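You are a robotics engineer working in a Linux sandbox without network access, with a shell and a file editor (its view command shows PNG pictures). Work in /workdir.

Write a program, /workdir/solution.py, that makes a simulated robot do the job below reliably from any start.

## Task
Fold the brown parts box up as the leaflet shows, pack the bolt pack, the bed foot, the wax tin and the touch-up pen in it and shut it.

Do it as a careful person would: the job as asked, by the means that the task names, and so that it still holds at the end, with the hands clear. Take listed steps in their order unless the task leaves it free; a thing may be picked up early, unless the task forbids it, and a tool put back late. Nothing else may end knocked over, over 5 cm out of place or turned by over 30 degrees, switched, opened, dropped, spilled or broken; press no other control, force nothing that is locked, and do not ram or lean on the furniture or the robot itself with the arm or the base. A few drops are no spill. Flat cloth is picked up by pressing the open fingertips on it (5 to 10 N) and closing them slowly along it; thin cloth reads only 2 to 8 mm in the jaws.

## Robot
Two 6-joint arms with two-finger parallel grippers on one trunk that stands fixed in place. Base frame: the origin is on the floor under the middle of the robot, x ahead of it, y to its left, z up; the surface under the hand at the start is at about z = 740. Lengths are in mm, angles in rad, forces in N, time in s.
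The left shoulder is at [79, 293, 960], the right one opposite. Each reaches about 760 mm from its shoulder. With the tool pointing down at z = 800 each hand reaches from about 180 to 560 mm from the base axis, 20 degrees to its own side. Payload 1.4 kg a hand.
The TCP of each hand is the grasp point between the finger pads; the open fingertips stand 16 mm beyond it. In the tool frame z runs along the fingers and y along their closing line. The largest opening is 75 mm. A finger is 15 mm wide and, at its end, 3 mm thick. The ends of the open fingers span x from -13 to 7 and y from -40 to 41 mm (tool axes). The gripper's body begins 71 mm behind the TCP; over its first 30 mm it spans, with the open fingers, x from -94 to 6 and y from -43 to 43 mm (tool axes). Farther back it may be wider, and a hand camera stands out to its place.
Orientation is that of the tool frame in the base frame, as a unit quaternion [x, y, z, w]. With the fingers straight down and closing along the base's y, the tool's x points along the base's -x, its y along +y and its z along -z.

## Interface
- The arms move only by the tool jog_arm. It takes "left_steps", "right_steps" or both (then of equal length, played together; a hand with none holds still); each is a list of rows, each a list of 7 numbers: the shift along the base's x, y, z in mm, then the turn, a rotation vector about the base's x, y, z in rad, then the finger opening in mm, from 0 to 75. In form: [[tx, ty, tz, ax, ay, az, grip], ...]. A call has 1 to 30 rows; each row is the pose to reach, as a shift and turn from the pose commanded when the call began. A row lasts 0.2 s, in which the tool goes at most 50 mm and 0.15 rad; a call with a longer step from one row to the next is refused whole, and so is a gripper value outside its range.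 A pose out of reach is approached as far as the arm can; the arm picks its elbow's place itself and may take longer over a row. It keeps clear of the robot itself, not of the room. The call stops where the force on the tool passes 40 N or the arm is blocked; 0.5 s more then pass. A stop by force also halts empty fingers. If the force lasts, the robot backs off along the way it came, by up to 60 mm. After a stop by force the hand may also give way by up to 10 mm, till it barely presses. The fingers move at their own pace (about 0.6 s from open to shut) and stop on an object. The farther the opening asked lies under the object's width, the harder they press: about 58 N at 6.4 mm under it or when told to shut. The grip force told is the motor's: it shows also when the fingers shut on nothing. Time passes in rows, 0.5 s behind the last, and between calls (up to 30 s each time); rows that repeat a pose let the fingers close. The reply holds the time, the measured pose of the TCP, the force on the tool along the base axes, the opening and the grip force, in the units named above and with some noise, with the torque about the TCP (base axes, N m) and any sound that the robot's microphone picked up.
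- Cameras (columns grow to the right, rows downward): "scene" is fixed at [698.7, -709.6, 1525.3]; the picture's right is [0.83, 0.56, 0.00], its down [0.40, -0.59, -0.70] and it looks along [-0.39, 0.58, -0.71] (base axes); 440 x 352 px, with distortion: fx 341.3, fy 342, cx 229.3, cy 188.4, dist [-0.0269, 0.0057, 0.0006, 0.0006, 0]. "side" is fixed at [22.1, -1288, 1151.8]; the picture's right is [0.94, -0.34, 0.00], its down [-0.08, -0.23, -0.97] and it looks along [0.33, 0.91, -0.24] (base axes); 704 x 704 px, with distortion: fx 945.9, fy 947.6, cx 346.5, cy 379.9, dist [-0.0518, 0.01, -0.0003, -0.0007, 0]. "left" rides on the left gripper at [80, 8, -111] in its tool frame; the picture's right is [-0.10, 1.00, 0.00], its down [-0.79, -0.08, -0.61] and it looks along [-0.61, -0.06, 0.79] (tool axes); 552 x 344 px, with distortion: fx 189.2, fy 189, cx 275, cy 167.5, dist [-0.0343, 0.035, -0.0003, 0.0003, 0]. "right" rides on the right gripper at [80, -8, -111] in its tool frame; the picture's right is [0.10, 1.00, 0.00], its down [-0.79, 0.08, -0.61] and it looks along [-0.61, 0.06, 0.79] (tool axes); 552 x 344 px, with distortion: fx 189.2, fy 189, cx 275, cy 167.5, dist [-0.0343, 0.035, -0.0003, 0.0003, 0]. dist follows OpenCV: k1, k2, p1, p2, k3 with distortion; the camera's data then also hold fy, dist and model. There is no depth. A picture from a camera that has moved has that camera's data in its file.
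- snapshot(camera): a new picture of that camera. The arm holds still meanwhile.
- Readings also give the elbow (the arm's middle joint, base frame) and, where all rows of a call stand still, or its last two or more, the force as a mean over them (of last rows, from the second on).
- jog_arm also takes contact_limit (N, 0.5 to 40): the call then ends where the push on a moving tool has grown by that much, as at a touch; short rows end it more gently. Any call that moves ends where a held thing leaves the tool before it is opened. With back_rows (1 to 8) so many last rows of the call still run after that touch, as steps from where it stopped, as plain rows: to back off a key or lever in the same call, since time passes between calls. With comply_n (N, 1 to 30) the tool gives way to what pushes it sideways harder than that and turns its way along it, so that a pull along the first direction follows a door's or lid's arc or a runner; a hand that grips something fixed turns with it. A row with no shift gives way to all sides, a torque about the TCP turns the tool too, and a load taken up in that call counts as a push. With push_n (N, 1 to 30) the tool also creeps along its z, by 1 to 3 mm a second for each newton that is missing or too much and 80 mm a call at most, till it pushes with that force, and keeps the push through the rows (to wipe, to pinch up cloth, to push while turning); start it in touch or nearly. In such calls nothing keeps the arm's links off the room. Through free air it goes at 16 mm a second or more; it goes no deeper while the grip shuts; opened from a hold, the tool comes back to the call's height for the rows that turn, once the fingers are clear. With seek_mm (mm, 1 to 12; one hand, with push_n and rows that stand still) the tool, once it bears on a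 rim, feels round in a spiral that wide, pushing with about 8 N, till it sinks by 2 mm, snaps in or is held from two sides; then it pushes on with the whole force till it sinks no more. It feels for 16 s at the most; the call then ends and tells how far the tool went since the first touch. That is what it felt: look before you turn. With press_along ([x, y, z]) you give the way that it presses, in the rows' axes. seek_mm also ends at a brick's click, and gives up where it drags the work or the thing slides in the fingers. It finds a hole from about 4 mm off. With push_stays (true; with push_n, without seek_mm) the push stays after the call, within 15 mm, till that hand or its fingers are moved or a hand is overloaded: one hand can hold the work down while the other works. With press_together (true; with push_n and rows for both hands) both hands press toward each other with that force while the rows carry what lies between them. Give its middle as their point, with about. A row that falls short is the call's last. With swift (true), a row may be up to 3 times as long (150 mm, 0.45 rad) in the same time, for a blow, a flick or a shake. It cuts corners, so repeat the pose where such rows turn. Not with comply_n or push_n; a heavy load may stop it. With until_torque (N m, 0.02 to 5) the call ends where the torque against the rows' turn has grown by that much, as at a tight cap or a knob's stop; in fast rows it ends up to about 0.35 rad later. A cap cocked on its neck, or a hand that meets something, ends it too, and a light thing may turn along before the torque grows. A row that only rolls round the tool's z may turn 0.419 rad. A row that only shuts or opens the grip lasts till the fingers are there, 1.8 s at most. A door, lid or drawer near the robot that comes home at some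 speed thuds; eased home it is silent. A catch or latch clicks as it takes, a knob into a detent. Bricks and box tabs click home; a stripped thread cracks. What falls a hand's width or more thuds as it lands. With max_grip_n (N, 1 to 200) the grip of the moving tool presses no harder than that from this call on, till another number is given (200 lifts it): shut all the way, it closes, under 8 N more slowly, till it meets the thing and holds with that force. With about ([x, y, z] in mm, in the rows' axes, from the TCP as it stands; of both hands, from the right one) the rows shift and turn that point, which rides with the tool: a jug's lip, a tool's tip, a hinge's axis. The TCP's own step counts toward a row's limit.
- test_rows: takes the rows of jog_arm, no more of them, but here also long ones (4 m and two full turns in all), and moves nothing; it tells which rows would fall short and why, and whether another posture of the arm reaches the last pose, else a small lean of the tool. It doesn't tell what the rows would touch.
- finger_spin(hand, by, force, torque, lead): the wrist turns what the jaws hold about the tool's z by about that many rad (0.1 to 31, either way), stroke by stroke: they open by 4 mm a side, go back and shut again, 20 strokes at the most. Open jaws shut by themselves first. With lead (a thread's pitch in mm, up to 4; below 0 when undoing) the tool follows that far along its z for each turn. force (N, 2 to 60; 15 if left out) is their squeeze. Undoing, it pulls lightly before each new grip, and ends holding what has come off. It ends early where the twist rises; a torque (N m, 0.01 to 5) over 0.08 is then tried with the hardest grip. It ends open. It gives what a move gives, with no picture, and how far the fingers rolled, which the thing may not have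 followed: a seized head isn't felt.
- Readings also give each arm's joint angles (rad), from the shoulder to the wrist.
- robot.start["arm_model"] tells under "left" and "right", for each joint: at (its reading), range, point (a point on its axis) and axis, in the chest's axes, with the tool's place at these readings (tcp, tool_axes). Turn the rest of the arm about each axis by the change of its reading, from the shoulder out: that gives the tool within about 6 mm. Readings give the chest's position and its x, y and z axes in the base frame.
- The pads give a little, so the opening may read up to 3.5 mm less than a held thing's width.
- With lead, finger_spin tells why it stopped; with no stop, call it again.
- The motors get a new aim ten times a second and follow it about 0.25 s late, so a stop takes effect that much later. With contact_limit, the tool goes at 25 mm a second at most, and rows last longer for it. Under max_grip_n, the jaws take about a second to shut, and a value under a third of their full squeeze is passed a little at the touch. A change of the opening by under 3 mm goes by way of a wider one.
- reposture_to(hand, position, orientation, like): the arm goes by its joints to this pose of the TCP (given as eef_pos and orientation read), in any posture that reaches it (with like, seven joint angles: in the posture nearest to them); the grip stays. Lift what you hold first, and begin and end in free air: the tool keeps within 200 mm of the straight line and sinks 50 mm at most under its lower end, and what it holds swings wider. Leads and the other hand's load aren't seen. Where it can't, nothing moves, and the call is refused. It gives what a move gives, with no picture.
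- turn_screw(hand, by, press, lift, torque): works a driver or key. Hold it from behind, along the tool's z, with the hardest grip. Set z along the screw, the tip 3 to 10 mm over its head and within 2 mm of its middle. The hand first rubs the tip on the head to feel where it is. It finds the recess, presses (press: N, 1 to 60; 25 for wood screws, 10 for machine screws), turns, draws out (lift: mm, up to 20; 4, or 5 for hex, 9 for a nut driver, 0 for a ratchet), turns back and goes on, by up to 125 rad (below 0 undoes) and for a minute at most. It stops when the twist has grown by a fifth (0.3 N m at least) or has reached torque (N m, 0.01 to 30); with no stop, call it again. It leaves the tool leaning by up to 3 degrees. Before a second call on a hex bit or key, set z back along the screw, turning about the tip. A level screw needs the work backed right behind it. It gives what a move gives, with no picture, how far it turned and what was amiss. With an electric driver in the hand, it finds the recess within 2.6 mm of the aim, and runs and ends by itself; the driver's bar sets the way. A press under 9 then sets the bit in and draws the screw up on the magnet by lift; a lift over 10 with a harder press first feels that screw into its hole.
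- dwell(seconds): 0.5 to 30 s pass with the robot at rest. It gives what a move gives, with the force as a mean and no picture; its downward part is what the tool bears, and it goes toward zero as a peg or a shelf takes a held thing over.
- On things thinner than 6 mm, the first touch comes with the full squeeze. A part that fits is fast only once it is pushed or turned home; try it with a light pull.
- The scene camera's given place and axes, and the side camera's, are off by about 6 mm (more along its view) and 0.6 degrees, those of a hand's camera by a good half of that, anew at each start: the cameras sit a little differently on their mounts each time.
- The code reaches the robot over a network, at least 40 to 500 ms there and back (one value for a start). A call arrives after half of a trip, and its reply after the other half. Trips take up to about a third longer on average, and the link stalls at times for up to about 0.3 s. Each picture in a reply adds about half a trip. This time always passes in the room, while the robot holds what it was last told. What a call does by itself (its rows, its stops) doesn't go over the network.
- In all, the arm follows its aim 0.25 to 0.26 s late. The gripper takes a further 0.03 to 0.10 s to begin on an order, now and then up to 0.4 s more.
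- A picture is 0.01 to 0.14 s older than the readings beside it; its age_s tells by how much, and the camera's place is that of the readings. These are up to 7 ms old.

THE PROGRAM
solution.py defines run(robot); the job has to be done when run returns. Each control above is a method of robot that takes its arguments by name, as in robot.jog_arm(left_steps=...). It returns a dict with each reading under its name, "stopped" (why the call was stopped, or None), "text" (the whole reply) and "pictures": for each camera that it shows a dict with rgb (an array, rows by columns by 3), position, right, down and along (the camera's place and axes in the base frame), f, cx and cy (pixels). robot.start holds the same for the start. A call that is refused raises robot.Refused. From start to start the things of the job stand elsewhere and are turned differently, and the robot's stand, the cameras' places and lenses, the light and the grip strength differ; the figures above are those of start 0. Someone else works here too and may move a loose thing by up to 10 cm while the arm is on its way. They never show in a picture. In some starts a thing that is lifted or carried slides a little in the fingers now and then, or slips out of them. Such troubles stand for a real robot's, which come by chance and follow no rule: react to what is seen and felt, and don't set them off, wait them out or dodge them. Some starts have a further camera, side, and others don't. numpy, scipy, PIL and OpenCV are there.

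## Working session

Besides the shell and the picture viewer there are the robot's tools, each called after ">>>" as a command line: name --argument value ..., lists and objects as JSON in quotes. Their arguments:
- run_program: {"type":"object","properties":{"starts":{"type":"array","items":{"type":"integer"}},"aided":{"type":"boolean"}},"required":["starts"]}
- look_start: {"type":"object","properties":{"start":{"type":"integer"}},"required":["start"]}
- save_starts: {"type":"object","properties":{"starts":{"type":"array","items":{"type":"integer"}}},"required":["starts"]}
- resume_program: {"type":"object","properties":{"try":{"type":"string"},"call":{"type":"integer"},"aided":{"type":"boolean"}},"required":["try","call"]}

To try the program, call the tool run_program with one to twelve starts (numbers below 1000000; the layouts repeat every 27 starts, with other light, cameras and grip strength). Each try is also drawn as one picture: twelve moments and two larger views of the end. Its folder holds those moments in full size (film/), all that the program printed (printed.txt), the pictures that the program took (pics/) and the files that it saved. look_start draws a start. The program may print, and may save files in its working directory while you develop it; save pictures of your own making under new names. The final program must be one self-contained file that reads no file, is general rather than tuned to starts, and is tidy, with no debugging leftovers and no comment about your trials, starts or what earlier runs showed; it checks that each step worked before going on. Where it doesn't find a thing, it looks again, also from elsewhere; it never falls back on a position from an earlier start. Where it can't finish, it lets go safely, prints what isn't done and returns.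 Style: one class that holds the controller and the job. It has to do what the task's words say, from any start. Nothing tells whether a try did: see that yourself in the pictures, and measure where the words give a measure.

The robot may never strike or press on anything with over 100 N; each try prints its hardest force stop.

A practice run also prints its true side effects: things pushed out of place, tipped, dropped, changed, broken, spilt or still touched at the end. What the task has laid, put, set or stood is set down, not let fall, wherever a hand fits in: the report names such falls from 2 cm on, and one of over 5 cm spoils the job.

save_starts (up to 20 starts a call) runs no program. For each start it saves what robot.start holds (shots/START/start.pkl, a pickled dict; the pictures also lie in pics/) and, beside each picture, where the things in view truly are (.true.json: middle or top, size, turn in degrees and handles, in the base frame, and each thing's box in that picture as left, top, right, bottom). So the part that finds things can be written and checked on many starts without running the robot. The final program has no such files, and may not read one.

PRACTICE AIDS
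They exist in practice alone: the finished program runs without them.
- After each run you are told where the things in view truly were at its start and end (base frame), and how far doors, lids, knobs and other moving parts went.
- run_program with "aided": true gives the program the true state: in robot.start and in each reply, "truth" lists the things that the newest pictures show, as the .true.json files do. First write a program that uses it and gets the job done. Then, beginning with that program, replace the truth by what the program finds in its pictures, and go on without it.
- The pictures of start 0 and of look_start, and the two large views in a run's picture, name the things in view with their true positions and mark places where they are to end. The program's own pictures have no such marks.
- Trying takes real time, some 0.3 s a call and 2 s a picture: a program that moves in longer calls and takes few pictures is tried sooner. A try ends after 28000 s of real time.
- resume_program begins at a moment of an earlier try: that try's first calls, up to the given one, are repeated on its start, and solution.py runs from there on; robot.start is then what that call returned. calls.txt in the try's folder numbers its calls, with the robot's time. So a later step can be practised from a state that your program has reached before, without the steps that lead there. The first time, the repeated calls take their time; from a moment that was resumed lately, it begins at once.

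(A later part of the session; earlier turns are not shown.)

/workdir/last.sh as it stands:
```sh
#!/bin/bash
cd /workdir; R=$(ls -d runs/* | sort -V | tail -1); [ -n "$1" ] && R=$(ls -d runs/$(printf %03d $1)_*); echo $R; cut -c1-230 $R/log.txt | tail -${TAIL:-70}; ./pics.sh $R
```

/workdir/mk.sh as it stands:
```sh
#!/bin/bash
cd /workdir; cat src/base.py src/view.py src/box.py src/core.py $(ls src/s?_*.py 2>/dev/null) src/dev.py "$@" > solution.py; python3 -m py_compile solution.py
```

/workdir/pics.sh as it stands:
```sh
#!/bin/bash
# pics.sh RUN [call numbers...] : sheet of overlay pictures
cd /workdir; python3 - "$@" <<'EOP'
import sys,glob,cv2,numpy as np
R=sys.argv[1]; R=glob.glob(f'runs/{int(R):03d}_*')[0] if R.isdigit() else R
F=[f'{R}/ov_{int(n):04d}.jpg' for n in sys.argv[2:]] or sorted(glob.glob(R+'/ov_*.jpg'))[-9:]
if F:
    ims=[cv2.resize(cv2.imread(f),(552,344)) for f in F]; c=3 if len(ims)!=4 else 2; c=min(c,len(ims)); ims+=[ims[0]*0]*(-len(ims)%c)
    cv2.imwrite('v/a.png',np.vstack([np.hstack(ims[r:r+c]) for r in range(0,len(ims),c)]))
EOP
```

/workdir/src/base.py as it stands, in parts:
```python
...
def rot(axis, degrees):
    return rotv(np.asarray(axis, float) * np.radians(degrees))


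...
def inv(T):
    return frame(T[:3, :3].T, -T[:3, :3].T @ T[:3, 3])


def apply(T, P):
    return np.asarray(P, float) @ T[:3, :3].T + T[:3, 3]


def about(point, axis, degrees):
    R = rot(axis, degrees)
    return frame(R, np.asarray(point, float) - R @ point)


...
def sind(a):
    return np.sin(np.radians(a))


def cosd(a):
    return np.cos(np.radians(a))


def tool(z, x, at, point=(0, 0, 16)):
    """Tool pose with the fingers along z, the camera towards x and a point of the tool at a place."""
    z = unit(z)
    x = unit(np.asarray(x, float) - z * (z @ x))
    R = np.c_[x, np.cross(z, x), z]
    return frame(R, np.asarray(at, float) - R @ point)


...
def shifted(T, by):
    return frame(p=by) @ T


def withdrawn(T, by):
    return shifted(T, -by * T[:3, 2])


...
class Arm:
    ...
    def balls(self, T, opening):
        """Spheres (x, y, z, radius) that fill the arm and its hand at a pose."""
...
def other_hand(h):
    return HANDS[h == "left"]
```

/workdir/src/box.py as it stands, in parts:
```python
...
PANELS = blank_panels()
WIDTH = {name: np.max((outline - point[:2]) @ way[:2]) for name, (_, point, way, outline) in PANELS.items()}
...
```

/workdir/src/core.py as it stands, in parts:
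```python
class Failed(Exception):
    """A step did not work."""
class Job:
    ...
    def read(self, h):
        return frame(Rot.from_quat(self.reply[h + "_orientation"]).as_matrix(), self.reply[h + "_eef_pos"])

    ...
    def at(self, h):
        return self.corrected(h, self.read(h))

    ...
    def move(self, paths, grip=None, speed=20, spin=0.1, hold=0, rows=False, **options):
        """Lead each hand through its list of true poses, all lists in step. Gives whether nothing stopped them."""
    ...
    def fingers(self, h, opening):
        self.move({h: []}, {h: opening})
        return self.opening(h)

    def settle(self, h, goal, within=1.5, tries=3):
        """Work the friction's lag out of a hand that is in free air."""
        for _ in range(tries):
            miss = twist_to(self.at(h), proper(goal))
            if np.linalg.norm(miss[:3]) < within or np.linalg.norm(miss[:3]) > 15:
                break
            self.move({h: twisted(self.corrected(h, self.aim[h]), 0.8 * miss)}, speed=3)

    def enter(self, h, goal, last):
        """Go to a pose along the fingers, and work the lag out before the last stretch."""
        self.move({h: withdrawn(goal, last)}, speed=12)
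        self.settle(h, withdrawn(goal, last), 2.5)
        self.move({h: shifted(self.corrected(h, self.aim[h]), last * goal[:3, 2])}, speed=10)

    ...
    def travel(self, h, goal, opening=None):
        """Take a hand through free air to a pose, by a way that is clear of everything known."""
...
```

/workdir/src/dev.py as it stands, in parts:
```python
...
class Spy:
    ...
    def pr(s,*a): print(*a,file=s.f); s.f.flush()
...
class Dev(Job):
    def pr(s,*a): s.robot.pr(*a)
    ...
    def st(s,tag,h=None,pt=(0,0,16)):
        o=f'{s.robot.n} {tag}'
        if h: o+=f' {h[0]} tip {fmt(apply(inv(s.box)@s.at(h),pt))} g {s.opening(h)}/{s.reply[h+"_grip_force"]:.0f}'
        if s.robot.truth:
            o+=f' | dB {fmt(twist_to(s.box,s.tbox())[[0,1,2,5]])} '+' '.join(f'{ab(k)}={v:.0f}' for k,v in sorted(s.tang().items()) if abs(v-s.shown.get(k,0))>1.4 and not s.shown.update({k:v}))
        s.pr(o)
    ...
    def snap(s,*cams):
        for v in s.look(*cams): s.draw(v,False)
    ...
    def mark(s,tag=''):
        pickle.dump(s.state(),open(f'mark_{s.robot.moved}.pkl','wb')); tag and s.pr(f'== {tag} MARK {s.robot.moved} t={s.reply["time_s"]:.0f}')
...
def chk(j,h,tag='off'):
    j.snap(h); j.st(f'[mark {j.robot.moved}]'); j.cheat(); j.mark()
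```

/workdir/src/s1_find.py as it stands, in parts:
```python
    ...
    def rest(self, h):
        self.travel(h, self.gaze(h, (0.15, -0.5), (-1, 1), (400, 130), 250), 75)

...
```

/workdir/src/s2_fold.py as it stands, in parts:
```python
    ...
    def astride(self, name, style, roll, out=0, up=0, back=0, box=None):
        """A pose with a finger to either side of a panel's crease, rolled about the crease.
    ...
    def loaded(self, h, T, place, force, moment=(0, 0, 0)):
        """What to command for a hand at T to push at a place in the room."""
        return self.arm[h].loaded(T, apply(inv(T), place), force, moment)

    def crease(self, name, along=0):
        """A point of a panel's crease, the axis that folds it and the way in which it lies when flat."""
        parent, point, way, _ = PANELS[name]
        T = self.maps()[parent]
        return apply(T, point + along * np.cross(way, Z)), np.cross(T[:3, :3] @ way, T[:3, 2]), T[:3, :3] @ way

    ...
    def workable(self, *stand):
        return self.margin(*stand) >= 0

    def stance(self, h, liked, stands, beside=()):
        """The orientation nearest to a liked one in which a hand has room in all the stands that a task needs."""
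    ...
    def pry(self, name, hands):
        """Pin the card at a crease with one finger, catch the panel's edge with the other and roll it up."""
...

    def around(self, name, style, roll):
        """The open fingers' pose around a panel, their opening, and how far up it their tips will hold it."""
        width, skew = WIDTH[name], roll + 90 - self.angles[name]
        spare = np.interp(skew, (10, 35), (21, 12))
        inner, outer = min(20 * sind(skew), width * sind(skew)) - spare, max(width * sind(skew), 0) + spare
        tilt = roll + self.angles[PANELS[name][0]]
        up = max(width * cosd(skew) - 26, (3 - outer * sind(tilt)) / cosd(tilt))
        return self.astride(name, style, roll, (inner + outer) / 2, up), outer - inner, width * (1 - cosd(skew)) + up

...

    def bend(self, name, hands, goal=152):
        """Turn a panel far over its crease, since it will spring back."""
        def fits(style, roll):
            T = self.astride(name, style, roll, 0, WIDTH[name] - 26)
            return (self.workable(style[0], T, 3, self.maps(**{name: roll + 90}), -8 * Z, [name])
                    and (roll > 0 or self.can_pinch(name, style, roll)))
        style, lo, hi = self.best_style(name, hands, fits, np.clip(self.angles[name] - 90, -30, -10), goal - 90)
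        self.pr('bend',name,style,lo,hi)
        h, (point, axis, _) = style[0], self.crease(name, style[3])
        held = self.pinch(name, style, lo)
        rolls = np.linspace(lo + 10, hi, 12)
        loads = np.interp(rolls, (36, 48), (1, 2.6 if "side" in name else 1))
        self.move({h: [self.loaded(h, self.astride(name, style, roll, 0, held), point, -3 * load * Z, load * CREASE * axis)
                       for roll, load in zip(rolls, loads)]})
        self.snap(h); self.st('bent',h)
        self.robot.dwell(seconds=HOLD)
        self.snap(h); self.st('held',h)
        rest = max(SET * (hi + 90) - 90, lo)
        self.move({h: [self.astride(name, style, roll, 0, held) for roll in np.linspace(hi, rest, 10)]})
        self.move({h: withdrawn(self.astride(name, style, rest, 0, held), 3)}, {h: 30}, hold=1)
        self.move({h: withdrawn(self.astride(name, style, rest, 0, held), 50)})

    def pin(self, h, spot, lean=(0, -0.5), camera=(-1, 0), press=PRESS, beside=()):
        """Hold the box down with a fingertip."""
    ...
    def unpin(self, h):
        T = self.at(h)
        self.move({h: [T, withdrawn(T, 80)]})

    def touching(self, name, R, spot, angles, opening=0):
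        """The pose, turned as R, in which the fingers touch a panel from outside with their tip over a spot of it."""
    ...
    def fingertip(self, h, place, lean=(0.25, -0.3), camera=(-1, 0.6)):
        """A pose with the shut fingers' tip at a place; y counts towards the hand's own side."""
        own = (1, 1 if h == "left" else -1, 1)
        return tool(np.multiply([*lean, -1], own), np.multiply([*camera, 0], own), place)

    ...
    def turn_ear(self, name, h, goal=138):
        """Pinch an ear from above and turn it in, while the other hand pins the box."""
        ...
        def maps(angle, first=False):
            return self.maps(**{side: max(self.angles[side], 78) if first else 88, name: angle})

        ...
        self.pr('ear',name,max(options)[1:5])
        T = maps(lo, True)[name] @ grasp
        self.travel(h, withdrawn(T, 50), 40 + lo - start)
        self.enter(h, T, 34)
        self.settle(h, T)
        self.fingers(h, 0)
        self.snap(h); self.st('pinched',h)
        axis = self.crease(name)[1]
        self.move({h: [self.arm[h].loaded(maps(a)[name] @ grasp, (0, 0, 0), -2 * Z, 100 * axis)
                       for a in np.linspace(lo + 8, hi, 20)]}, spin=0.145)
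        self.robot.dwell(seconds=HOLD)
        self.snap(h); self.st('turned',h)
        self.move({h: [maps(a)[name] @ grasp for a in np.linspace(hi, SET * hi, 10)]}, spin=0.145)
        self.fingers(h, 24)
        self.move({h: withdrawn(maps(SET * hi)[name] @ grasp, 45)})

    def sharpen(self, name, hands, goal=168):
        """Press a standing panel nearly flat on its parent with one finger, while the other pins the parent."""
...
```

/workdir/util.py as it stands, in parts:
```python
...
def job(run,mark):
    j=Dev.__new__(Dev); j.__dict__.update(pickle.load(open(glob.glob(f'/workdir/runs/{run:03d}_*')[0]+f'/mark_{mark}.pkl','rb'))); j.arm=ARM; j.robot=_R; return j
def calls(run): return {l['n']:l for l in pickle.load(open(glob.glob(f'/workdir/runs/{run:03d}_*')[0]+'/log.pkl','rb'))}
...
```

```bash
cd /workdir
cp -r src src_55; cat > t10.py <<'E'
from util import *
C=calls(55)
print([(n,[k for k in C[n]['r'] if 'sound' in k or 'heard' in k]) for n in C if any(w in C[n]['r'].get('text','') for w in ('click','sound','heard'))])
print(C[484]['r'].keys())
for t in C[496]['r']['truth']: print({k:v for k,v in t.items() if k not in ('box',)})
E
python3 t10.py | cut -c1-330; ./pics.sh 55 472 485 496
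```

```text
[]
dict_keys(['stopped', 'text', 'time_s', 'left_eef_pos', 'left_orientation', 'left_wrist_force', 'left_wrist_torque', 'left_opening', 'left_grip_force', 'left_joint angles', 'left_elbow', 'right_eef_pos', 'right_orientation', 'right_wrist_force', 'right_wrist_torque', 'right_opening', 'right_grip_force', 'right_joint angles', 'ri
{'name': 'brown parts box', 'centre': [374.0, -5.0, 741.0], 'size': [183.0, 193.0, 3.0], 'yaw': 1.0, 'tilt': 0, 'foot_top_z': [740.0, 743.0]}
{'name': 'bolt pack', 'centre': [540.0, -431.0, 751.0], 'size': [75.0, 45.0, 22.0], 'yaw': -109.0, 'tilt': 0, 'foot_top_z': [740.0, 762.0]}
{'name': 'brown parts box inside', 'top': [374.0, -3.0, 743.0], 'size': [156.0, 156.0], 'yaw': 1.0}
{'name': 'bed foot', 'centre': [419.0, -475.0, 751.0], 'size': [52.0, 52.0, 23.0], 'yaw': 164.0, 'tilt': 0, 'foot_top_z': [740.0, 763.0]}
{'name': 'wax tin', 'centre': [484.0, 426.0, 750.0], 'size': [52.0, 52.0, 20.0], 'yaw': 46.0, 'tilt': 0, 'foot_top_z': [740.0, 760.0]}
{'name': 'touch-up pen', 'centre': [347.0, 391.0, 749.0], 'size': [18.0, 17.0, 120.0], 'yaw': 100.0, 'tilt': 90, 'foot_top_z': [740.0, 757.0]}
{'name': 'brown parts box wall top', 'centre': [375.0, -98.0, 794.0], 'moves': 'turns', 'axis': [-1.0, -0.01, 0.0], 'pivot': [375.0, -102.0, 793.0], 'now': 73.6, 'shut_open': [90.0, 0.0]}
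{'name': 'brown parts box left back ear', 'centre': [309.0, 91.0, 768.0], 'handles': [[331.0, 94.0, 758.0]], 'moves': 'turns', 'axis': [0.03, 0.0, -1.0], 'pivot': [281.0, 87.0, 768.0], 'now': 82.9, 'shut_open': [90.0, 0.0]}
{'name': 'brown parts box inner wall', 'centre': [375.0, -95.0, 769.0], 'handles': [[375.0, -94.0, 752.0]], 'moves': 'turns', 'axis': [-1.0, -0.01, 0.0], 'pivot': [375.0, -95.0, 794.0], 'now': 105.3, 'shut_open': [90.0, 0.0]}
{'name': 'brown parts box front wall', 'centre': [375.0, -102.0, 767.0], 'moves': 'turns', 'axis': [-1.0, -0.01, 0.0], 'pivot': [375.0, -102.0, 741.0], 'now': 89.7, 'shut_open': [90.0, 0.0]}
{'name': 'brown parts box back wall', 'centre': [373.0, 117.0, 742.0], 'moves': 'turns', 'axis': [1.0, 0.01, 0.0], 'pivot': [373.0, 92.0, 741.0], 'now': 0.3, 'shut_open': [90.0, 0.0]}
{'name': 'brown parts box left front ear', 'centre': [312.0, -99.0, 768.0], 'handles': [[335.0, -99.0, 758.0]], 'moves': 'turns', 'axis': [-0.03, 0.0, 1.0], 'pivot': [283.0, -99.0, 768.0], 'now': 89.6, 'shut_open': [90.0, 0.0]}
{'name': 'brown parts box right front ear', 'centre': [438.0, -98.0, 768.0], 'handles': [[415.0, -98.0, 764.0]], 'moves': 'turns', 'axis': [-0.03, 0.0, -1.0], 'pivot': [467.0, -97.0, 768.0], 'now': 89.6, 'shut_open': [90.0, 0.0]}
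{'name': 'brown parts box left side', 'centre': [282.0, -6.0, 767.0], 'moves': 'turns', 'axis': [-0.01, 1.0, 0.0], 'pivot': [282.0, -6.0, 741.0], 'now': 88.5, 'shut_open': [90.0, 0.0]}
{'name': 'brown parts box right back ear', 'centre': [437.0, 93.0, 768.0], 'handles': [[415.0, 96.0, 764.0]], 'moves': 'turns', 'axis': [0.03, 0.0, 1.0], 'pivot': [465.0, 89.0, 768.0], 'now': 81.2, 'shut_open': [90.0, 0.0]}
{'name': 'brown parts box right side', 'centre': [466.0, -4.0, 767.0], 'moves': 'turns', 'axis': [0.01, -1.0, 0.0], 'pivot': [465.0, -4.0, 741.0], 'now': 88.5, 'shut_open': [90.0, 0.0]}
```

View /workdir/v/a.png

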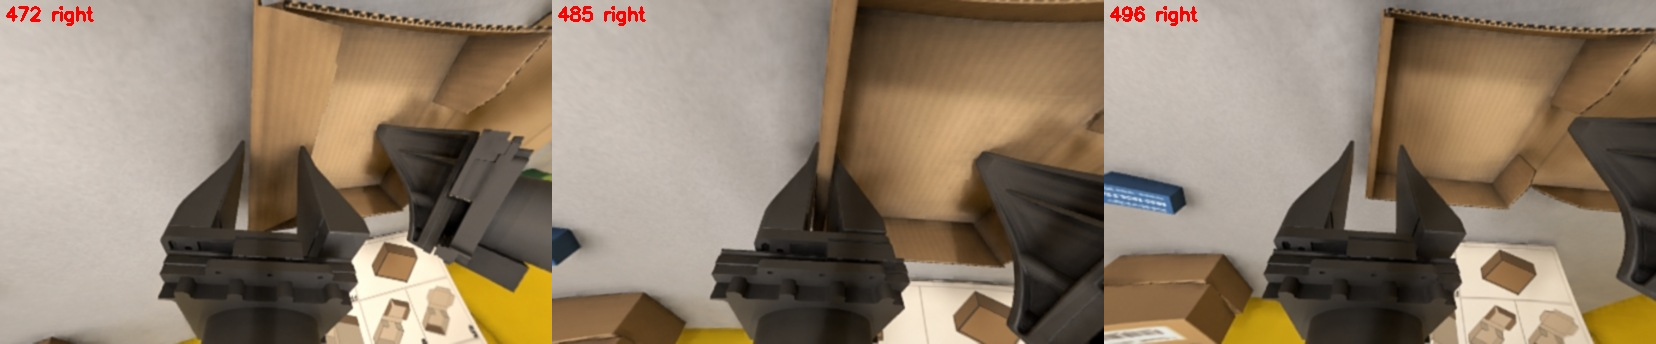

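```bash
cd /workdir
cat > x10.py <<'E'
RESUME=(55,495)
def up(j,name,hands):
    for k in range(7):
        try: j.pry(name,hands)
        except Failed as e: j.pr(e); j.fingers(hands[0],75); j.unpin(hands[0])
        chk(j,hands[0])
        if j.angles[name]>17: break
def main(j):
    j.rest('left'); h='right'
    T=tool(-Z,j.box[:3,1],apply(j.box,(0,-92,56)))
    j.travel(h,withdrawn(T,40),0); j.enter(h,T,8)
    for f in (5,16):
        j.move({h:j.arm[h].loaded(shifted(T,-4*Z),(0,0,16),-f*Z)},speed=8); j.snap(h); j.st('press',h)
    j.robot.dwell(seconds=20); j.unpin(h); chk(j,h); j.rest(h)
    up(j,'flap',['left']); j.bend('flap',['left'],165); chk(j,'left')
    up(j,'wing-',['left']); j.bend('wing-',['left'],150); chk(j,'left')
E
./mk.sh x10.py
```

```text
(no output)
```

>>> resume_program --try "055_start0" --call 495 --aided true

```text
start 0: the program ran to its end; ended at 1153 s after 132 calls; force stops 1, the hardest at 40 N; side effects: none; picture: runs/056_start0/film.png
truly, at the start (base frame, mm): brown parts box middle [466.0, -21.0, 741.0], turned 3.0 degrees; bolt pack middle [540.0, -431.0, 751.0], turned -109.0 degrees; brown parts box inside top [466.0, -19.0, 743.0], turned 3.0 degrees; bed foot middle [419.0, -475.0, 751.0], turned 164.0 degrees; wax tin middle [484.0, 426.0, 750.0], turned 46.0 degrees; touch-up pen middle [347.0, 391.0, 749.0], turned 100.0 degrees; brown parts box left front ear middle [354.0, -148.0, 741.0], turned to -0.0 degrees (shut 90.0, open 0.0); brown parts box left lid wing middle [348.0, 217.0, 741.0], turned to 0.0 degrees (shut 90.0, open 0.0); brown parts box left back ear middle [344.0, 96.0, 741.0], turned to 0.0 degrees (shut 90.0, open 0.0); brown parts box lid middle [456.0, 219.0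, 741.0], turned to 0.0 degrees (shut 90.0, open 0.0); brown parts box wall top middle [473.0, -172.0, 741.0], turned to -0.0 degrees (shut 90.0, open 0.0); brown parts box inner wall middle [474.0, -200.0, 741.0], turned to 0.0 degrees (shut 90.0, open 0.0); brown parts box front wall middle [471.0, -143.0, 741.0], turned to -0.0 degrees (shut 90.0, open 0.0); brown parts box back wall middle [461.0, 102.0, 741.0], turned to -0.0 degrees (shut 90.0, open 0.0); brown parts box left side middle [349.0, -26.0, 741.0], turned to 0.0 degrees (shut 90.0, open 0.0); brown parts box lid flap middle [451.0, 331.0, 741.0], turned to 0.0 degrees (shut 90.0, open 0.0)
truly, at the end (base frame, mm): brown parts box middle [397.0, 0.0, 741.0], turned -3.0 degrees; bolt pack middle [540.0, -431.0, 751.0], turned -109.0 degrees; brown parts box inside top [397.0, 2.0, 743.0], turned -3.0 degrees; bed foot middle [419.0, -475.0, 751.0], turned 164.0 degrees; wax tin middle [484.0, 426.0, 750.0], turned 46.0 degrees; touch-up pen middle [348.0, 395.0, 749.0], turned 93.0 degrees; brown parts box left lid wing middle [306.0, 248.0, 748.0], turned to 19.7 degrees (shut 90.0, open 0.0); brown parts box lid middle [411.0, 239.0, 741.0], turned to 0.0 degrees (shut 90.0, open 0.0); brown parts box left back ear middle [339.0, 101.0, 768.0], turned to 82.3 degrees (shut 90.0, open 0.0); brown parts box lid flap middle [417.0, 329.0, 763.0], turned to 91.5 degrees (shut 90.0, open 0.0); brown parts box back wall middle [405.0, 122.0, 741.0], turned to -0.0 degrees (shut 90.0, open 0.0); brown parts box right lid wing middle [499.0, 237.0, 762.0], turned to 89.0 degrees (shut 90.0, open 0.0); brown parts box wall top middle [392.0, -93.0, 793.0], turned to 81.5 degrees (shut 90.0, open 0.0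); brown parts box right back ear middle [467.0, 94.0, 768.0], turned to 80.5 degrees (shut 90.0, open 0.0); brown parts box front wall middle [392.0, -97.0, 767.0], turned to 89.5 degrees (shut 90.0, open 0.0); brown parts box left side middle [305.0, 5.0, 767.0], turned to 88.8 degrees (shut 90.0, open 0.0)
truly, parts that move: brown parts box left front ear turns from 90 (shut) to 0 (open) degrees: -0 at the start, -1.2 to 137.9 on the way, 89.6 at the end; brown parts box left lid wing turns from 90 (shut) to 0 (open) degrees: 0 at the start, -0.3 to 48.3 on the way, 19.7 at the end; brown parts box left back ear turns from 90 (shut) to 0 (open) degrees: 0 at the start, -1.2 to 139.5 on the way, 82.3 at the end; brown parts box lid turns from 90 (shut) to 0 (open) degrees: 0 at the start, -0.3 to 0.5 on the way, 0 at the end; brown parts box wall top turns from 90 (shut) to 0 (open) degrees: -0 at the start, -0.7 to 83.4 on the way, 81.5 at the end; brown parts box inner wall turns from 90 (shut) to 0 (open) degrees: 0 at the start, 0 to 108.3 on the way, 97.6 at the end; brown parts box front wall turns from 90 (shut) to 0 (open) degrees: -0 at the start, -0.8 to 90.5 on the way, 89.5 at the end; brown parts box back wall turns from 90 (shut) to 0 (open) degrees: -0 at the start, -0.7 to 0.5 on the way, -0 at the end
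```

```bash
cd /workdir; ./last.sh
```

```text
runs/056_start0
  !! 501 ['heard: click, click']
502 press r tip 0,-90,55 g 0.1/39 | dB 0,0,0,0 be+=81 be-=83 front=90 fe+=90 fe-=90 inner=98 s+=89 s-=89 top=81
504 press r tip -2,-90,54 g 0.1/39 | dB 0,0,0,0 
507 [mark 506] | dB 1,1,0,0 w+=89
pry flap ('left', -1, 0, -45) -3.9858155288229407 33.0
518 rolled l tip -48,345,14 g 39.5/14 | dB -1,1,1,0 flap=39
521 [mark 520] | dB -1,1,1,0 flap=14
pry flap ('left', -1, 0, -45) -3.1867157486963227 45.0
530 rolled l tip -49,337,15 g 37.9/12 | dB 1,-5,0,0 flap=62
533 [mark 532] | dB 1,-4,0,0 flap=27
bend flap ('left', -1, 15, -45) -30.0 58.75
541 pinched l tip -49,345,29 g 2.2/58 | dB 1,-3,1,0 flap=56
543 bent l tip -50,306,19 g 1.7/58 | dB 2,12,0,2 flap=153
545 held l tip -50,306,19 g 1.7/58 | dB 2,13,0,2 
549 [mark 548] | dB 6,14,-1,1 flap=92
pry wing- ('left', 1, 0, 12) -3.860464653191628 33.0
  !! 557 ['stopped in row 3 (left hand): the force on the tool passed its limit at 40 N (the readings are from after the stop); the commanded']
a hand met something
560 [mark 559] | dB -2,1,1,0 
pry wing- ('left', 1, 0, 12) -3.860060800860332 33.0
569 rolled l tip -106,251,12 g 37.7/0 | dB 0,-1,0,0 
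572 [mark 571] | dB 0,0,0,0 
pry wing- ('left', 1, 0, 12) -3.8599746546417877 33.0
581 rolled l tip -105,251,12 g 38.1/0 | dB 1,-1,0,0 
584 [mark 583] | dB 1,-1,0,0 
pry wing- ('left', 1, 0, 12) -3.859947734593529 33.0
593 rolled l tip -102,250,12 g 39.8/7 | dB 5,-1,0,-1 w-=36
596 [mark 595] | dB 5,-1,0,-1 w-=12
pry wing- ('left', -1, 0, -15) -3.0909295220877175 39.166666666666664
606 rolled l tip -92,226,13 g 39.1/7 | dB 7,-3,0,-2 w-=48
609 [mark 608] | dB 7,-3,0,-2 w-=20
bend wing- ('left', 1, 15, 12) -30.0 43.333333333333336
619 pinched l tip -105,252,32 g 0.0/45 | dB 6,-3,-1,-2 
621 bent l tip -57,248,18 g 0.0/45 | dB 6,-3,-1,-2 
623 held l tip -57,248,18 g 0.0/45 | dB 6,-3,-1,-2 
627 [mark 626] | dB 6,-3,-1,-2 
```

```bash
cd /workdir
python3 - <<'E'
s=open('src/s2_fold.py').read()
a=s.index('    def around('); b=s.index('    def bend(')
s=s[:a]+'''    def around(self, name, style, roll, shut=0):
        """The pose and opening of fingers that have shut by some share on a panel, the outer one clear of the table."""
        width, skew = WIDTH[name], roll + 90 - self.angles[name]
        spare = np.interp(skew, (10, 35), (21, 12))
        inner, outer = (1 - shut) * np.array([min(20 * sind(skew), width * sind(skew)) - spare,
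                                              max(width * sind(skew), 0) + spare])
        up = max(width * cosd((1 - shut) * skew) - 26, (2 - outer * sind(roll)) / cosd(roll))
        return self.astride(name, style, roll, (inner + outer) / 2, up), outer - inner

    def can_pinch(self, name, style, roll):
        T, opening = self.around(name, style, roll)
        return all(self.workable(style[0], withdrawn(T, by), opening, self.maps(), -Z, [name]) for by in (0, 55))

    def pinch(self, name, style, roll):
        """Pinch a panel that stands up a little, which turns it into line with the fingers."""
        h = style[0]
        T, opening = self.around(name, style, roll)
        self.travel(h, withdrawn(T, 55), opening)
        self.enter(h, T, 36)
        self.settle(h, T)
        poses, openings = zip(*(self.around(name, style, roll, shut) for shut in np.linspace(0, 1, 7)[1:]))
        self.move({h: poses}, {h: openings}, hold=2)
        self.snap(h); self.st('pinched',h)
        if self.opening(h) < 1:
            raise Failed(f"the fingers missed the {name}")
        return WIDTH[name] - 26

'''+s[b:]
open('src/s2_fold.py','w').write(s)
E
cat > x10.py <<'E'
RESUME=(56,608)
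def lift_lid(self,h,name):
    self.pin(other_hand(h),(0,-40),(0,-.6),press=12); chk(self,h)
    for style in product([h],(1,-1),(30,-30),(0,)):
        T=self.astride(name,style,0,0,WIDTH[name]-26)
        if T[1,2]<0 and T[1,0]>0: break
    self.pinch(name,style,0)
    grasp=inv(self.maps()['lid'])@T
    def pose(e,f=0):
        m=self.maps(back=e-min(10,e/2),lid=min(10,e/2))['lid']
        return self.arm[h].loaded(m@grasp,(0,0,0),f*m[:3,2])
    self.move({h:[pose(e,2.5) for e in np.linspace(8,75,10)]}); self.snap(h); self.st('lifted',h)
    self.move({h:[pose(e) for e in np.linspace(70,32,6)]}); self.fingers(h,40); self.move({h:withdrawn(pose(32),50)})
def push_lid(self,h):
    def pose(back,lid,L,f=0,off=0):
        m=self.maps(back=back,lid=lid)['lid']; R=self.box[:3,:3]@rot(X,-L)
        T=tool(-R[:,2],R[:,1],apply(m,(0,262,-5-off)))
        return self.arm[h].loaded(T,(0,0,16),f*m[:3,2])
    b=self.angles['back']; l=self.angles['lid']
    self.travel(h,withdrawn(pose(b,l,70,0,8),80),0)
    self.move({h:[pose(b,l,70,0,8),pose(45,8,66,2),pose(60,10,58,2.5),pose(75,11,50,2.5),pose(88,12,45,3),pose(90,25,40,3),pose(90,35,38,3)]}); self.snap('right'); self.st('up',h)
    self.unpin('right'); self.rest('right'); self.mark('lid up')
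    for lid in (45,55,65,72,78,84,90):
        self.move({h:pose(90,lid,35,3)},speed=10); self.snap('right'); self.st(f'lid {lid}',h)
    self.move({h:pose(90,90,35,12)},speed=10); self.snap('right'); self.st(f'press',h); self.mark('pressed')
    self.move({h:shifted(pose(90,90,35,10),25*Y)},speed=10); self.snap('right'); self.st(f'back',h)
    self.move({h:shifted(pose(90,90,35,12),-15*Y)},speed=10); self.snap('right'); self.st(f'fwd',h)
    self.unpin(h)
def main(j):
    h='left'
    j.bend('wing-',[h],150); chk(j,h)
    j.sharpen('wing-',[h],160); chk(j,h); j.rest(h)
    lift_lid(j,h,'wing-'); chk(j,h)
    push_lid(j,h); chk(j,'right')
E
./mk.sh x10.py
```

```text
(no output)
```

>>> resume_program --try "056_start0" --call 608 --aided true

```text
start 0: the program ran to its end; ended at 1207 s after 61 calls; force stops 1, the hardest at 40 N; side effects: parts box is still touched; picture: runs/057_start0/film.png
truly, at the start (base frame, mm): brown parts box middle [466.0, -21.0, 741.0], turned 3.0 degrees; bolt pack middle [540.0, -431.0, 751.0], turned -109.0 degrees; brown parts box inside top [466.0, -19.0, 743.0], turned 3.0 degrees; bed foot middle [419.0, -475.0, 751.0], turned 164.0 degrees; wax tin middle [484.0, 426.0, 750.0], turned 46.0 degrees; touch-up pen middle [347.0, 391.0, 749.0], turned 100.0 degrees; brown parts box left front ear middle [354.0, -148.0, 741.0], turned to -0.0 degrees (shut 90.0, open 0.0); brown parts box left lid wing middle [348.0, 217.0, 741.0], turned to 0.0 degrees (shut 90.0, open 0.0); brown parts box left back ear middle [344.0, 96.0, 741.0], turned to 0.0 degrees (shut 90.0, open 0.0); brown parts box lid middle [456.0, 219.0, 741.0], turned to 0.0 degrees (shut 90.0, open 0.0); brown parts box wall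 top middle [473.0, -172.0, 741.0], turned to -0.0 degrees (shut 90.0, open 0.0); brown parts box inner wall middle [474.0, -200.0, 741.0], turned to 0.0 degrees (shut 90.0, open 0.0); brown parts box front wall middle [471.0, -143.0, 741.0], turned to -0.0 degrees (shut 90.0, open 0.0); brown parts box back wall middle [461.0, 102.0, 741.0], turned to -0.0 degrees (shut 90.0, open 0.0); brown parts box left side middle [349.0, -26.0, 741.0], turned to 0.0 degrees (shut 90.0, open 0.0); brown parts box lid flap middle [451.0, 331.0, 741.0], turned to 0.0 degrees (shut 90.0, open 0.0)
truly, at the end (base frame, mm): brown parts box middle [391.0, 13.0, 741.0], turned -4.0 degrees; bolt pack middle [540.0, -431.0, 751.0], turned -109.0 degrees; brown parts box inside top [391.0, 15.0, 743.0], turned -4.0 degrees; bed foot middle [419.0, -475.0, 751.0], turned 164.0 degrees; wax tin middle [484.0, 426.0, 750.0], turned 46.0 degrees; touch-up pen middle [348.0, 395.0, 749.0], turned 93.0 degrees; brown parts box inner wall middle [385.0, -76.0, 768.0], turned to 97.7 degrees (shut 90.0, open 0.0); brown parts box front wall middle [385.0, -83.0, 767.0], turned to 89.5 degrees (shut 90.0, open 0.0); brown parts box wall top middle [385.0, -80.0, 793.0], turned to 81.4 degrees (shut 90.0, open 0.0); brown parts box left front ear middle [322.0, -76.0, 768.0], turned to 89.7 degrees (shut 90.0, open 0.0); brown parts box left side middle [299.0, 19.0, 767.0], turned to 88.7 degrees (shut 90.0, open 0.0); brown parts box right side middle [483.0, 7.0, 767.0], turned to 88.7 degrees (shut 90.0, open 0.0); brown parts box left lid wing middle [318.0, 259.0, 774.0], turned to 85.0 degrees (shut 90.0, open 0.0); brown parts box left back ear middle [334.0, 114.0, 768.0], turned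 to 83.2 degrees (shut 90.0, open 0.0); brown parts box right back ear middle [461.0, 107.0, 768.0], turned to 81.5 degrees (shut 90.0, open 0.0); brown parts box lid middle [406.0, 252.0, 753.0], turned to 1.3 degrees (shut 90.0, open 0.0)
truly, parts that move: brown parts box left front ear turns from 90 (shut) to 0 (open) degrees: -0 at the start, -0 to 90.4 on the way, 89.7 at the end; brown parts box left lid wing turns from 90 (shut) to 0 (open) degrees: 0 at the start, -0.3 to 150.9 on the way, 85 at the end; brown parts box left back ear turns from 90 (shut) to 0 (open) degrees: 0 at the start, 0 to 84.6 on the way, 83.2 at the end; brown parts box lid turns from 90 (shut) to 0 (open) degrees: 0 at the start, -0.3 to 16.8 on the way, 1.3 at the end; brown parts box wall top turns from 90 (shut) to 0 (open) degrees: -0 at the start, -0 to 81.6 on the way, 81.4 at the end; brown parts box inner wall turns from 90 (shut) to 0 (open) degrees: 0 at the start, 0 to 105.3 on the way, 97.7 at the end; brown parts box front wall turns from 90 (shut) to 0 (open) degrees: -0 at the start, -0 to 90.3 on the way, 89.5 at the end; brown parts box back wall turns from 90 (shut) to 0 (open) degrees: -0 at the start, -0.7 to 4 on the way, 4 at the end
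```

```bash
cd /workdir; ./last.sh
```

```text
runs/057_start0
bend wing- ('left', 1, 15, 12) -30.0 43.333333333333336
617 pinched l tip -94,254,17 g 7.3/10 | dB 18,-3,0,-3 be+=80 be-=82 flap=92 front=90 fe-=90 inner=98 top=82 w+=89 w-=29
619 bent l tip -67,251,40 g 5.7/45 | dB 14,0,0,-1 s-=89 w-=101
621 held l tip -67,251,40 g 5.7/45 | dB -3,5,0,1 w-=133
625 [mark 624] | dB -3,12,0,-1 w-=79
sharpen wing- ('left', 1, 0, 12) 0.0 29.383277295330085
633 sh 0 58 l tip -66,250,-1 g 61.4/23 | dB 0,0,0,0 w-=99
635 sh 22 54 l tip -61,250,11 g 53.2/0 | dB 2,-1,0,-1 w-=104
637 sh 36 47 l tip -54,250,16 g 46.5/0 | dB 1,-1,0,-1 w-=118
639 sh 35 40 l tip -52,250,14 g 39.7/0 | dB 1,-1,0,-1 w-=126
641 sh 34 35 l tip -51,249,12 g 35.9/0 | dB 1,-1,0,-1 w-=133
643 sh 30 31 l tip -51,249,10 g 31.3/0 | dB 1,-1,0,-1 w-=141
645 sh 24 27 l tip -51,249,7 g 27.0/0 | dB 1,-1,0,-1 w-=151
648 [mark 647] | dB 2,-1,0,-1 w-=85
stance right 10 z 0.0,0.1,-1.0 cam -0.8,-0.6,-0.1
654 [mark 653] | dB 0,0,-1,0 s+=89
663 pinched l tip -91,240,21 g 1.8/58 | dB 0,0,0,0 w-=91
  !! 664 ['left OOR: row 16 (row 16: the arm would meet the other arm; short by 12.0 mm and 0.07 rad)']
665 lifted l tip -88,171,126 g 1.8/58 | dB 0,0,0,0 be+=84 be-=85 lid=17
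  !! 666 ['left OOR: row 1 (row 1: the arm would meet the other arm; short by 15.0 mm and 0.087 rad)']
669 [mark 668] | dB 0,0,0,0 back=4 be+=82 lid=1 w-=85
Traceback (most recent call last):
  File "solution.py", line 1226, in run
    try: main(j)
  File "solution.py", line 1264, in main
    push_lid(j,h); chk(j,'right')
  File "solution.py", line 1250, in push_lid
    self.travel(h,withdrawn(pose(b,l,70,0,8),80),0)
  File "solution.py", line 674, in travel
    raise Failed(f"the {h} hand cannot reach far enough")
<run_path>.Failed: the left hand cannot reach far enough
```

```bash
cd /workdir
cat > x10.py <<'E'
RESUME=(57,647)
def raise_lid(self):
    h,o='left','right'
    foot,axis,_=self.crease('front')
    B=self.box
    grasp=B@tool((.35,0,-1),-X,(-20,-93,25))
    tilt=about(foot,axis,-22)
    def pose(R,box,back,lid,f=0,off=0):
        maps=self.maps(box,back=back,lid=lid); keep=self.box; self.box=box
        T=shifted(self.touching('lid',R,(0,295),dict(back=back,lid=lid)),-off*maps['lid'][:3,2]); self.box=keep
        return T,0,maps,f*maps['lid'][:3,2],['lid','flap']
    way=[(tilt@B,0,0,0,15),(tilt@B,8,5,1.5),(B,38,10,2),(B,55,10,2),(B,72,11,2),(B,88,12,2),(B,90,30,2.5)]
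    R=self.stance(h,self.fingertip(h,Z,(0.3,-1.6),(0,-1))[:3,:3],lambda R:(pose(R,*w) for w in way[::2]))
    if not hasattr(self.robot,'n'): return
    self.travel(o,withdrawn(grasp,60),50); self.enter(o,grasp,36); self.settle(o,grasp); self.fingers(o,0); self.snap(o); self.st('held',o)
    self.move({o:[about(foot,axis,-a)@grasp for a in (8,15,22)]}); self.snap('scene')
    first=pose(R,*way[0])[0]
    self.travel(h,withdrawn(first,55),0)
    for w in way:
        T,_,_,F,_=pose(R,*w); self.move({h:self.arm[h].loaded(T,(0,0,16),F),o:self.arm[o].loaded(w[0]@inv(B)@grasp,(0,0,0),-F-2*Z,160*np.linalg.norm(F)*axis)}); self.snap(o); self.st('up',h)
    self.fingers(o,40); self.move({o:withdrawn(grasp,60)}); self.rest(o); self.snap(o); self.st('free',h); self.mark('lid up')
    def shut(lid,f): 
        T,_,_,F,_=pose(rot(X,(lid-30)/3)@R,B,90,lid,f); return self.arm[h].loaded(T,(0,0,16),F)
    for lid in (42,54,65,72,78,84,90):
        self.move({h:shut(lid,2.5)},speed=10); self.snap(o); self.st(f'lid {lid}',h)
    self.move({h:shifted(shut(90,8),35*Y)},speed=10); self.snap(o); self.st(f'back',h)
    self.move({h:shifted(shut(90,12),-15*Y)},speed=10); self.snap(o); self.st(f'fwd',h); self.mark('pressed')
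    self.move({h:[self.at(h),shifted(self.at(h),(0,100,120))]})
def main(j):
    j.rest('left')
    raise_lid(j); chk(j,'right')
E
cat > t10.py <<'E'
from util import *
exec(open('x10.py').read())
j=job(57,647); raise_lid(j)
E
python3 t10.py; ./mk.sh x10.py
```

```text
stance left 14 z 0.2,-0.8,-0.5 cam -0.6,-0.5,0.7
```

>>> resume_program --try "057_start0" --call 647 --aided true

```text
start 0: the program ran to its end; ended at 1225 s after 44 calls; force stops 0; side effects: parts box flap is still touched; picture: runs/058_start0/film.png
truly, at the start (base frame, mm): brown parts box middle [466.0, -21.0, 741.0], turned 3.0 degrees; bolt pack middle [540.0, -431.0, 751.0], turned -109.0 degrees; brown parts box inside top [466.0, -19.0, 743.0], turned 3.0 degrees; bed foot middle [419.0, -475.0, 751.0], turned 164.0 degrees; wax tin middle [484.0, 426.0, 750.0], turned 46.0 degrees; touch-up pen middle [347.0, 391.0, 749.0], turned 100.0 degrees; brown parts box left front ear middle [354.0, -148.0, 741.0], turned to -0.0 degrees (shut 90.0, open 0.0); brown parts box left lid wing middle [348.0, 217.0, 741.0], turned to 0.0 degrees (shut 90.0, open 0.0); brown parts box left back ear middle [344.0, 96.0, 741.0], turned to 0.0 degrees (shut 90.0, open 0.0); brown parts box lid middle [456.0, 219.0, 741.0], turned to 0.0 degrees (shut 90.0, open 0.0); brown parts box wall top middle [473.0, -172.0, 741.0], turned to -0.0 degrees (shut 90.0, open 0.0); brown parts box inner wall middle [474.0, -200.0, 741.0], turned to 0.0 degrees (shut 90.0, open 0.0); brown parts box front wall middle [471.0, -143.0, 741.0], turned to -0.0 degrees (shut 90.0, open 0.0); brown parts box back wall middle [461.0, 102.0, 741.0], turned to -0.0 degrees (shut 90.0, open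 0.0); brown parts box left side middle [349.0, -26.0, 741.0], turned to 0.0 degrees (shut 90.0, open 0.0); brown parts box lid flap middle [451.0, 331.0, 741.0], turned to 0.0 degrees (shut 90.0, open 0.0)
truly, at the end (base frame, mm): brown parts box middle [434.0, -115.0, 741.0], turned -9.0 degrees; bolt pack middle [540.0, -431.0, 751.0], turned -109.0 degrees; brown parts box inside top [434.0, -113.0, 743.0], turned -9.0 degrees; bed foot middle [419.0, -475.0, 751.0], turned 164.0 degrees; wax tin middle [484.0, 426.0, 750.0], turned 46.0 degrees; touch-up pen middle [348.0, 395.0, 749.0], turned 93.0 degrees; brown parts box lid flap middle [449.0, -15.0, 920.0], turned to 93.5 degrees (shut 90.0, open 0.0); brown parts box lid middle [454.0, 18.0, 833.0], turned to 96.8 degrees (shut 90.0, open 0.0); brown parts box left lid wing middle [363.0, 11.0, 834.0], turned to 84.4 degrees (shut 90.0, open 0.0); brown parts box right lid wing middle [537.0, -15.0, 834.0], turned to 89.6 degrees (shut 90.0, open 0.0); brown parts box wall top middle [419.0, -208.0, 793.0], turned to 80.0 degrees (shut 90.0, open 0.0); brown parts box left back ear middle [385.0, -10.0, 768.0], turned to 83.2 degrees (shut 90.0, open 0.0); brown parts box right back ear middle [511.0, -28.0, 768.0], turned to 81.5 degrees (shut 90.0, open 0.0); brown parts box left side middle [343.0, -101.0, 767.0], turned to 88.7 degrees (shut 90.0, open 0.0); brown parts box front wall middle [419.0, -211.0, 767.0], turned to 89.5 degrees (shut 90.0, open 0.0); brown parts box back wall middle [452.0, 6.0, 742.0], turned to 1.3 degrees (shut 90.0, open 0.0)
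truly, parts that move: brown parts box left front ear turns from 90 (shut) to 0 (open) degrees: -0 at the start, -0 to 90 on the way, 89.6 at the end; brown parts box left lid wing turns from 90 (shut) to 0 (open) degrees: 0 at the start, 0 to 150.9 on the way, 84.4 at the end; brown parts box left back ear turns from 90 (shut) to 0 (open) degrees: 0 at the start, 0 to 131.3 on the way, 83.2 at the end; brown parts box lid turns from 90 (shut) to 0 (open) degrees: 0 at the start, -4.9 to 102.3 on the way, 96.8 at the end; brown parts box wall top turns from 90 (shut) to 0 (open) degrees: -0 at the start, -0 to 81.7 on the way, 80 at the end; brown parts box inner wall turns from 90 (shut) to 0 (open) degrees: 0 at the start, 0 to 99.4 on the way, 99.1 at the end; brown parts box front wall turns from 90 (shut) to 0 (open) degrees: -0 at the start, -0 to 90.5 on the way, 89.5 at the end; brown parts box back wall turns from 90 (shut) to 0 (open) degrees: -0 at the start, -0.2 to 1.5 on the way, 1.3 at the end
```

```bash
cd /workdir; ./last.sh
```

```text
runs/058_start0
stance left 14 z 0.2,-0.8,-0.5 cam -0.6,-0.5,0.7
655 held r tip -19,-93,25 g 8.6/58 | dB 0,0,0,0 be+=80 be-=82 flap=91 front=90 fe-=90 inner=99 s+=89 s-=89 top=82 w-=85
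660 up l tip 11,300,114 g 0.0/44 | dB 7,-19,33,-2 flap=87 lid=-5 w+=89
662 up l tip 14,261,188 g 0.0/45 | dB 8,-23,31,-2 flap=90 lid=12
664 up l tip 6,238,151 g 0.0/45 | dB 3,-16,0,-2 lid=46
666 up l tip 3,189,178 g 0.0/44 | dB 2,-12,0,-1 lid=64
668 up l tip 3,131,196 g 0.0/44 | dB 2,-8,0,-1 lid=80
670 up l tip 3,70,202 g 0.0/45 | dB 2,-7,0,-1 lid=87
672 up l tip 7,29,197 g 0.0/45 | dB 4,-11,-1,-2 lid=100
676 free l tip 5,22,196 g 0.0/44 | dB -1,-21,-1,-3 be+=95 be-=96 top=80
== lid up MARK 675 t=1213
678 lid 42 l tip 12,-6,193 g 0.0/45 | dB 3,-48,-1,-4 be+=97 be-=98
680 lid 54 l tip 21,-31,191 g 0.0/44 | dB 10,-71,-1,-5 be+=104 be-=110 flap=91
682 lid 65 l tip 30,-52,189 g 0.0/44 | dB 18,-92,0,-5 be+=108 be-=119 lid=102
684 lid 72 l tip 37,-64,187 g 0.0/44 | dB 24,-104,0,-6 be+=110 be-=122 flap=93
686 lid 78 l tip 43,-72,186 g 0.0/45 | dB 30,-113,0,-6 flap=94
688 lid 84 l tip 50,-81,183 g 0.0/45 | dB 37,-122,0,-6 be-=127
690 lid 90 l tip 56,-87,179 g 0.0/44 | dB 43,-129,0,-5 be-=131 flap=96
  !! 691 ['stopped in row 7 (left hand): the arm was blocked (hand on something outside); the commanded pose is now the measured one']
Traceback (most recent call last):
  File "solution.py", line 1226, in run
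    try: main(j)
  File "solution.py", line 1261, in main
    raise_lid(j); chk(j,'right')
  File "solution.py", line 1256, in raise_lid
    self.move({h:shifted(shut(90,8),35*Y)},speed=10); self.snap(o); self.st(f'back',h)
  File "solution.py", line 625, in move
    raise Failed("a hand met something")
<run_path>.Failed: a hand met something
```

```bash
cd /workdir; ./pics.sh 58 657 662 664 668 672 676
```

```text
(no output)
```

View /workdir/v/a.png

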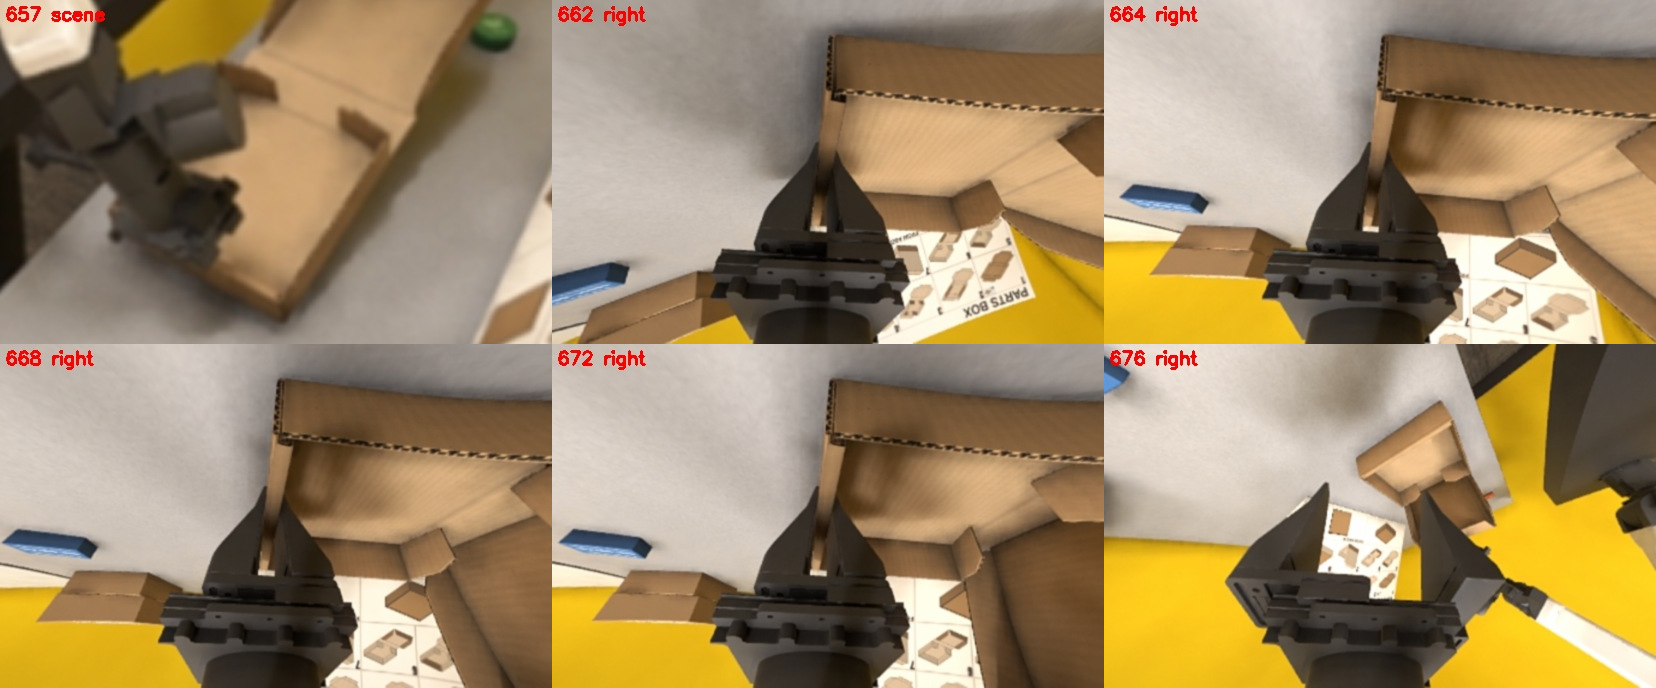

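```bash
cd /workdir
python3 - <<'E'
s=open('x10.py').read()
s=s.replace("    j.rest('left')\n","""    j.rest('left'); j.pin('right',(0,-60),press=12)
    for name in ('back ear+','back ear-'): j.turn_ear(name,'left',155); chk(j,'left')
    j.unpin('right'); j.rest('left'); j.rest('right'); chk(j,'right')
""")
open('x10.py','w').write(s)
E
./mk.sh x10.py; cat > t10.py <<'E'
from util import *
j=job(57,647)
o='right';h='left'
for gz,gx in (((.35,0,-1),-20),((.6,0,-1),-60),((-.2,0,-1),60)):
  G=j.box@tool(gz,-X,(gx,-93,25)); other=[j.arm[o].balls(G,9)]*2
  for name in ('back ear+','back ear-'):
    side, point, way, _ = PANELS[name]; up=PANELS[side][2]; r=[]
    for camera, lean in product((1, -1), (0, -10, -20, -30, 10,20)):
        grasp = tool(way * sind(lean) - up * cosd(lean), camera * way, point + 28 * way)
        ok=[a for a in range(0,171,10) if j.workable(h,(m:=j.maps(**{name:a}))[name]@grasp,0,m,-Z,[name],other)]
        if 150 in ok: r.append((camera,lean,min(ok),max(ok),len(ok)))
    print(gz,name,r)
E
python3 t10.py
```

```text
(0.35, 0, -1) back ear+ []
(0.35, 0, -1) back ear- []
(0.6, 0, -1) back ear+ [(1, -10, 0, 150, 15), (-1, 0, 0, 150, 5), (-1, -10, 0, 150, 5)]
(0.6, 0, -1) back ear- []
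(-0.2, 0, -1) back ear+ []
(-0.2, 0, -1) back ear- []
```

```bash
cd /workdir; sed -i "s/j.pin('right',(0,-60),press=12)/j.rest('right')/; s/j.unpin('right'); j.rest('left'); j.rest('right')/j.rest('left')/" x10.py; sed -i 's/(0, 0, 0), -2 \* Z, 100 \* axis/(0, 0, 0), -np.interp(a, (50, 90), (2, 9)) * Z, 100 * axis/' src/s2_fold.py; ./mk.sh x10.py
```

```text
(no output)
```

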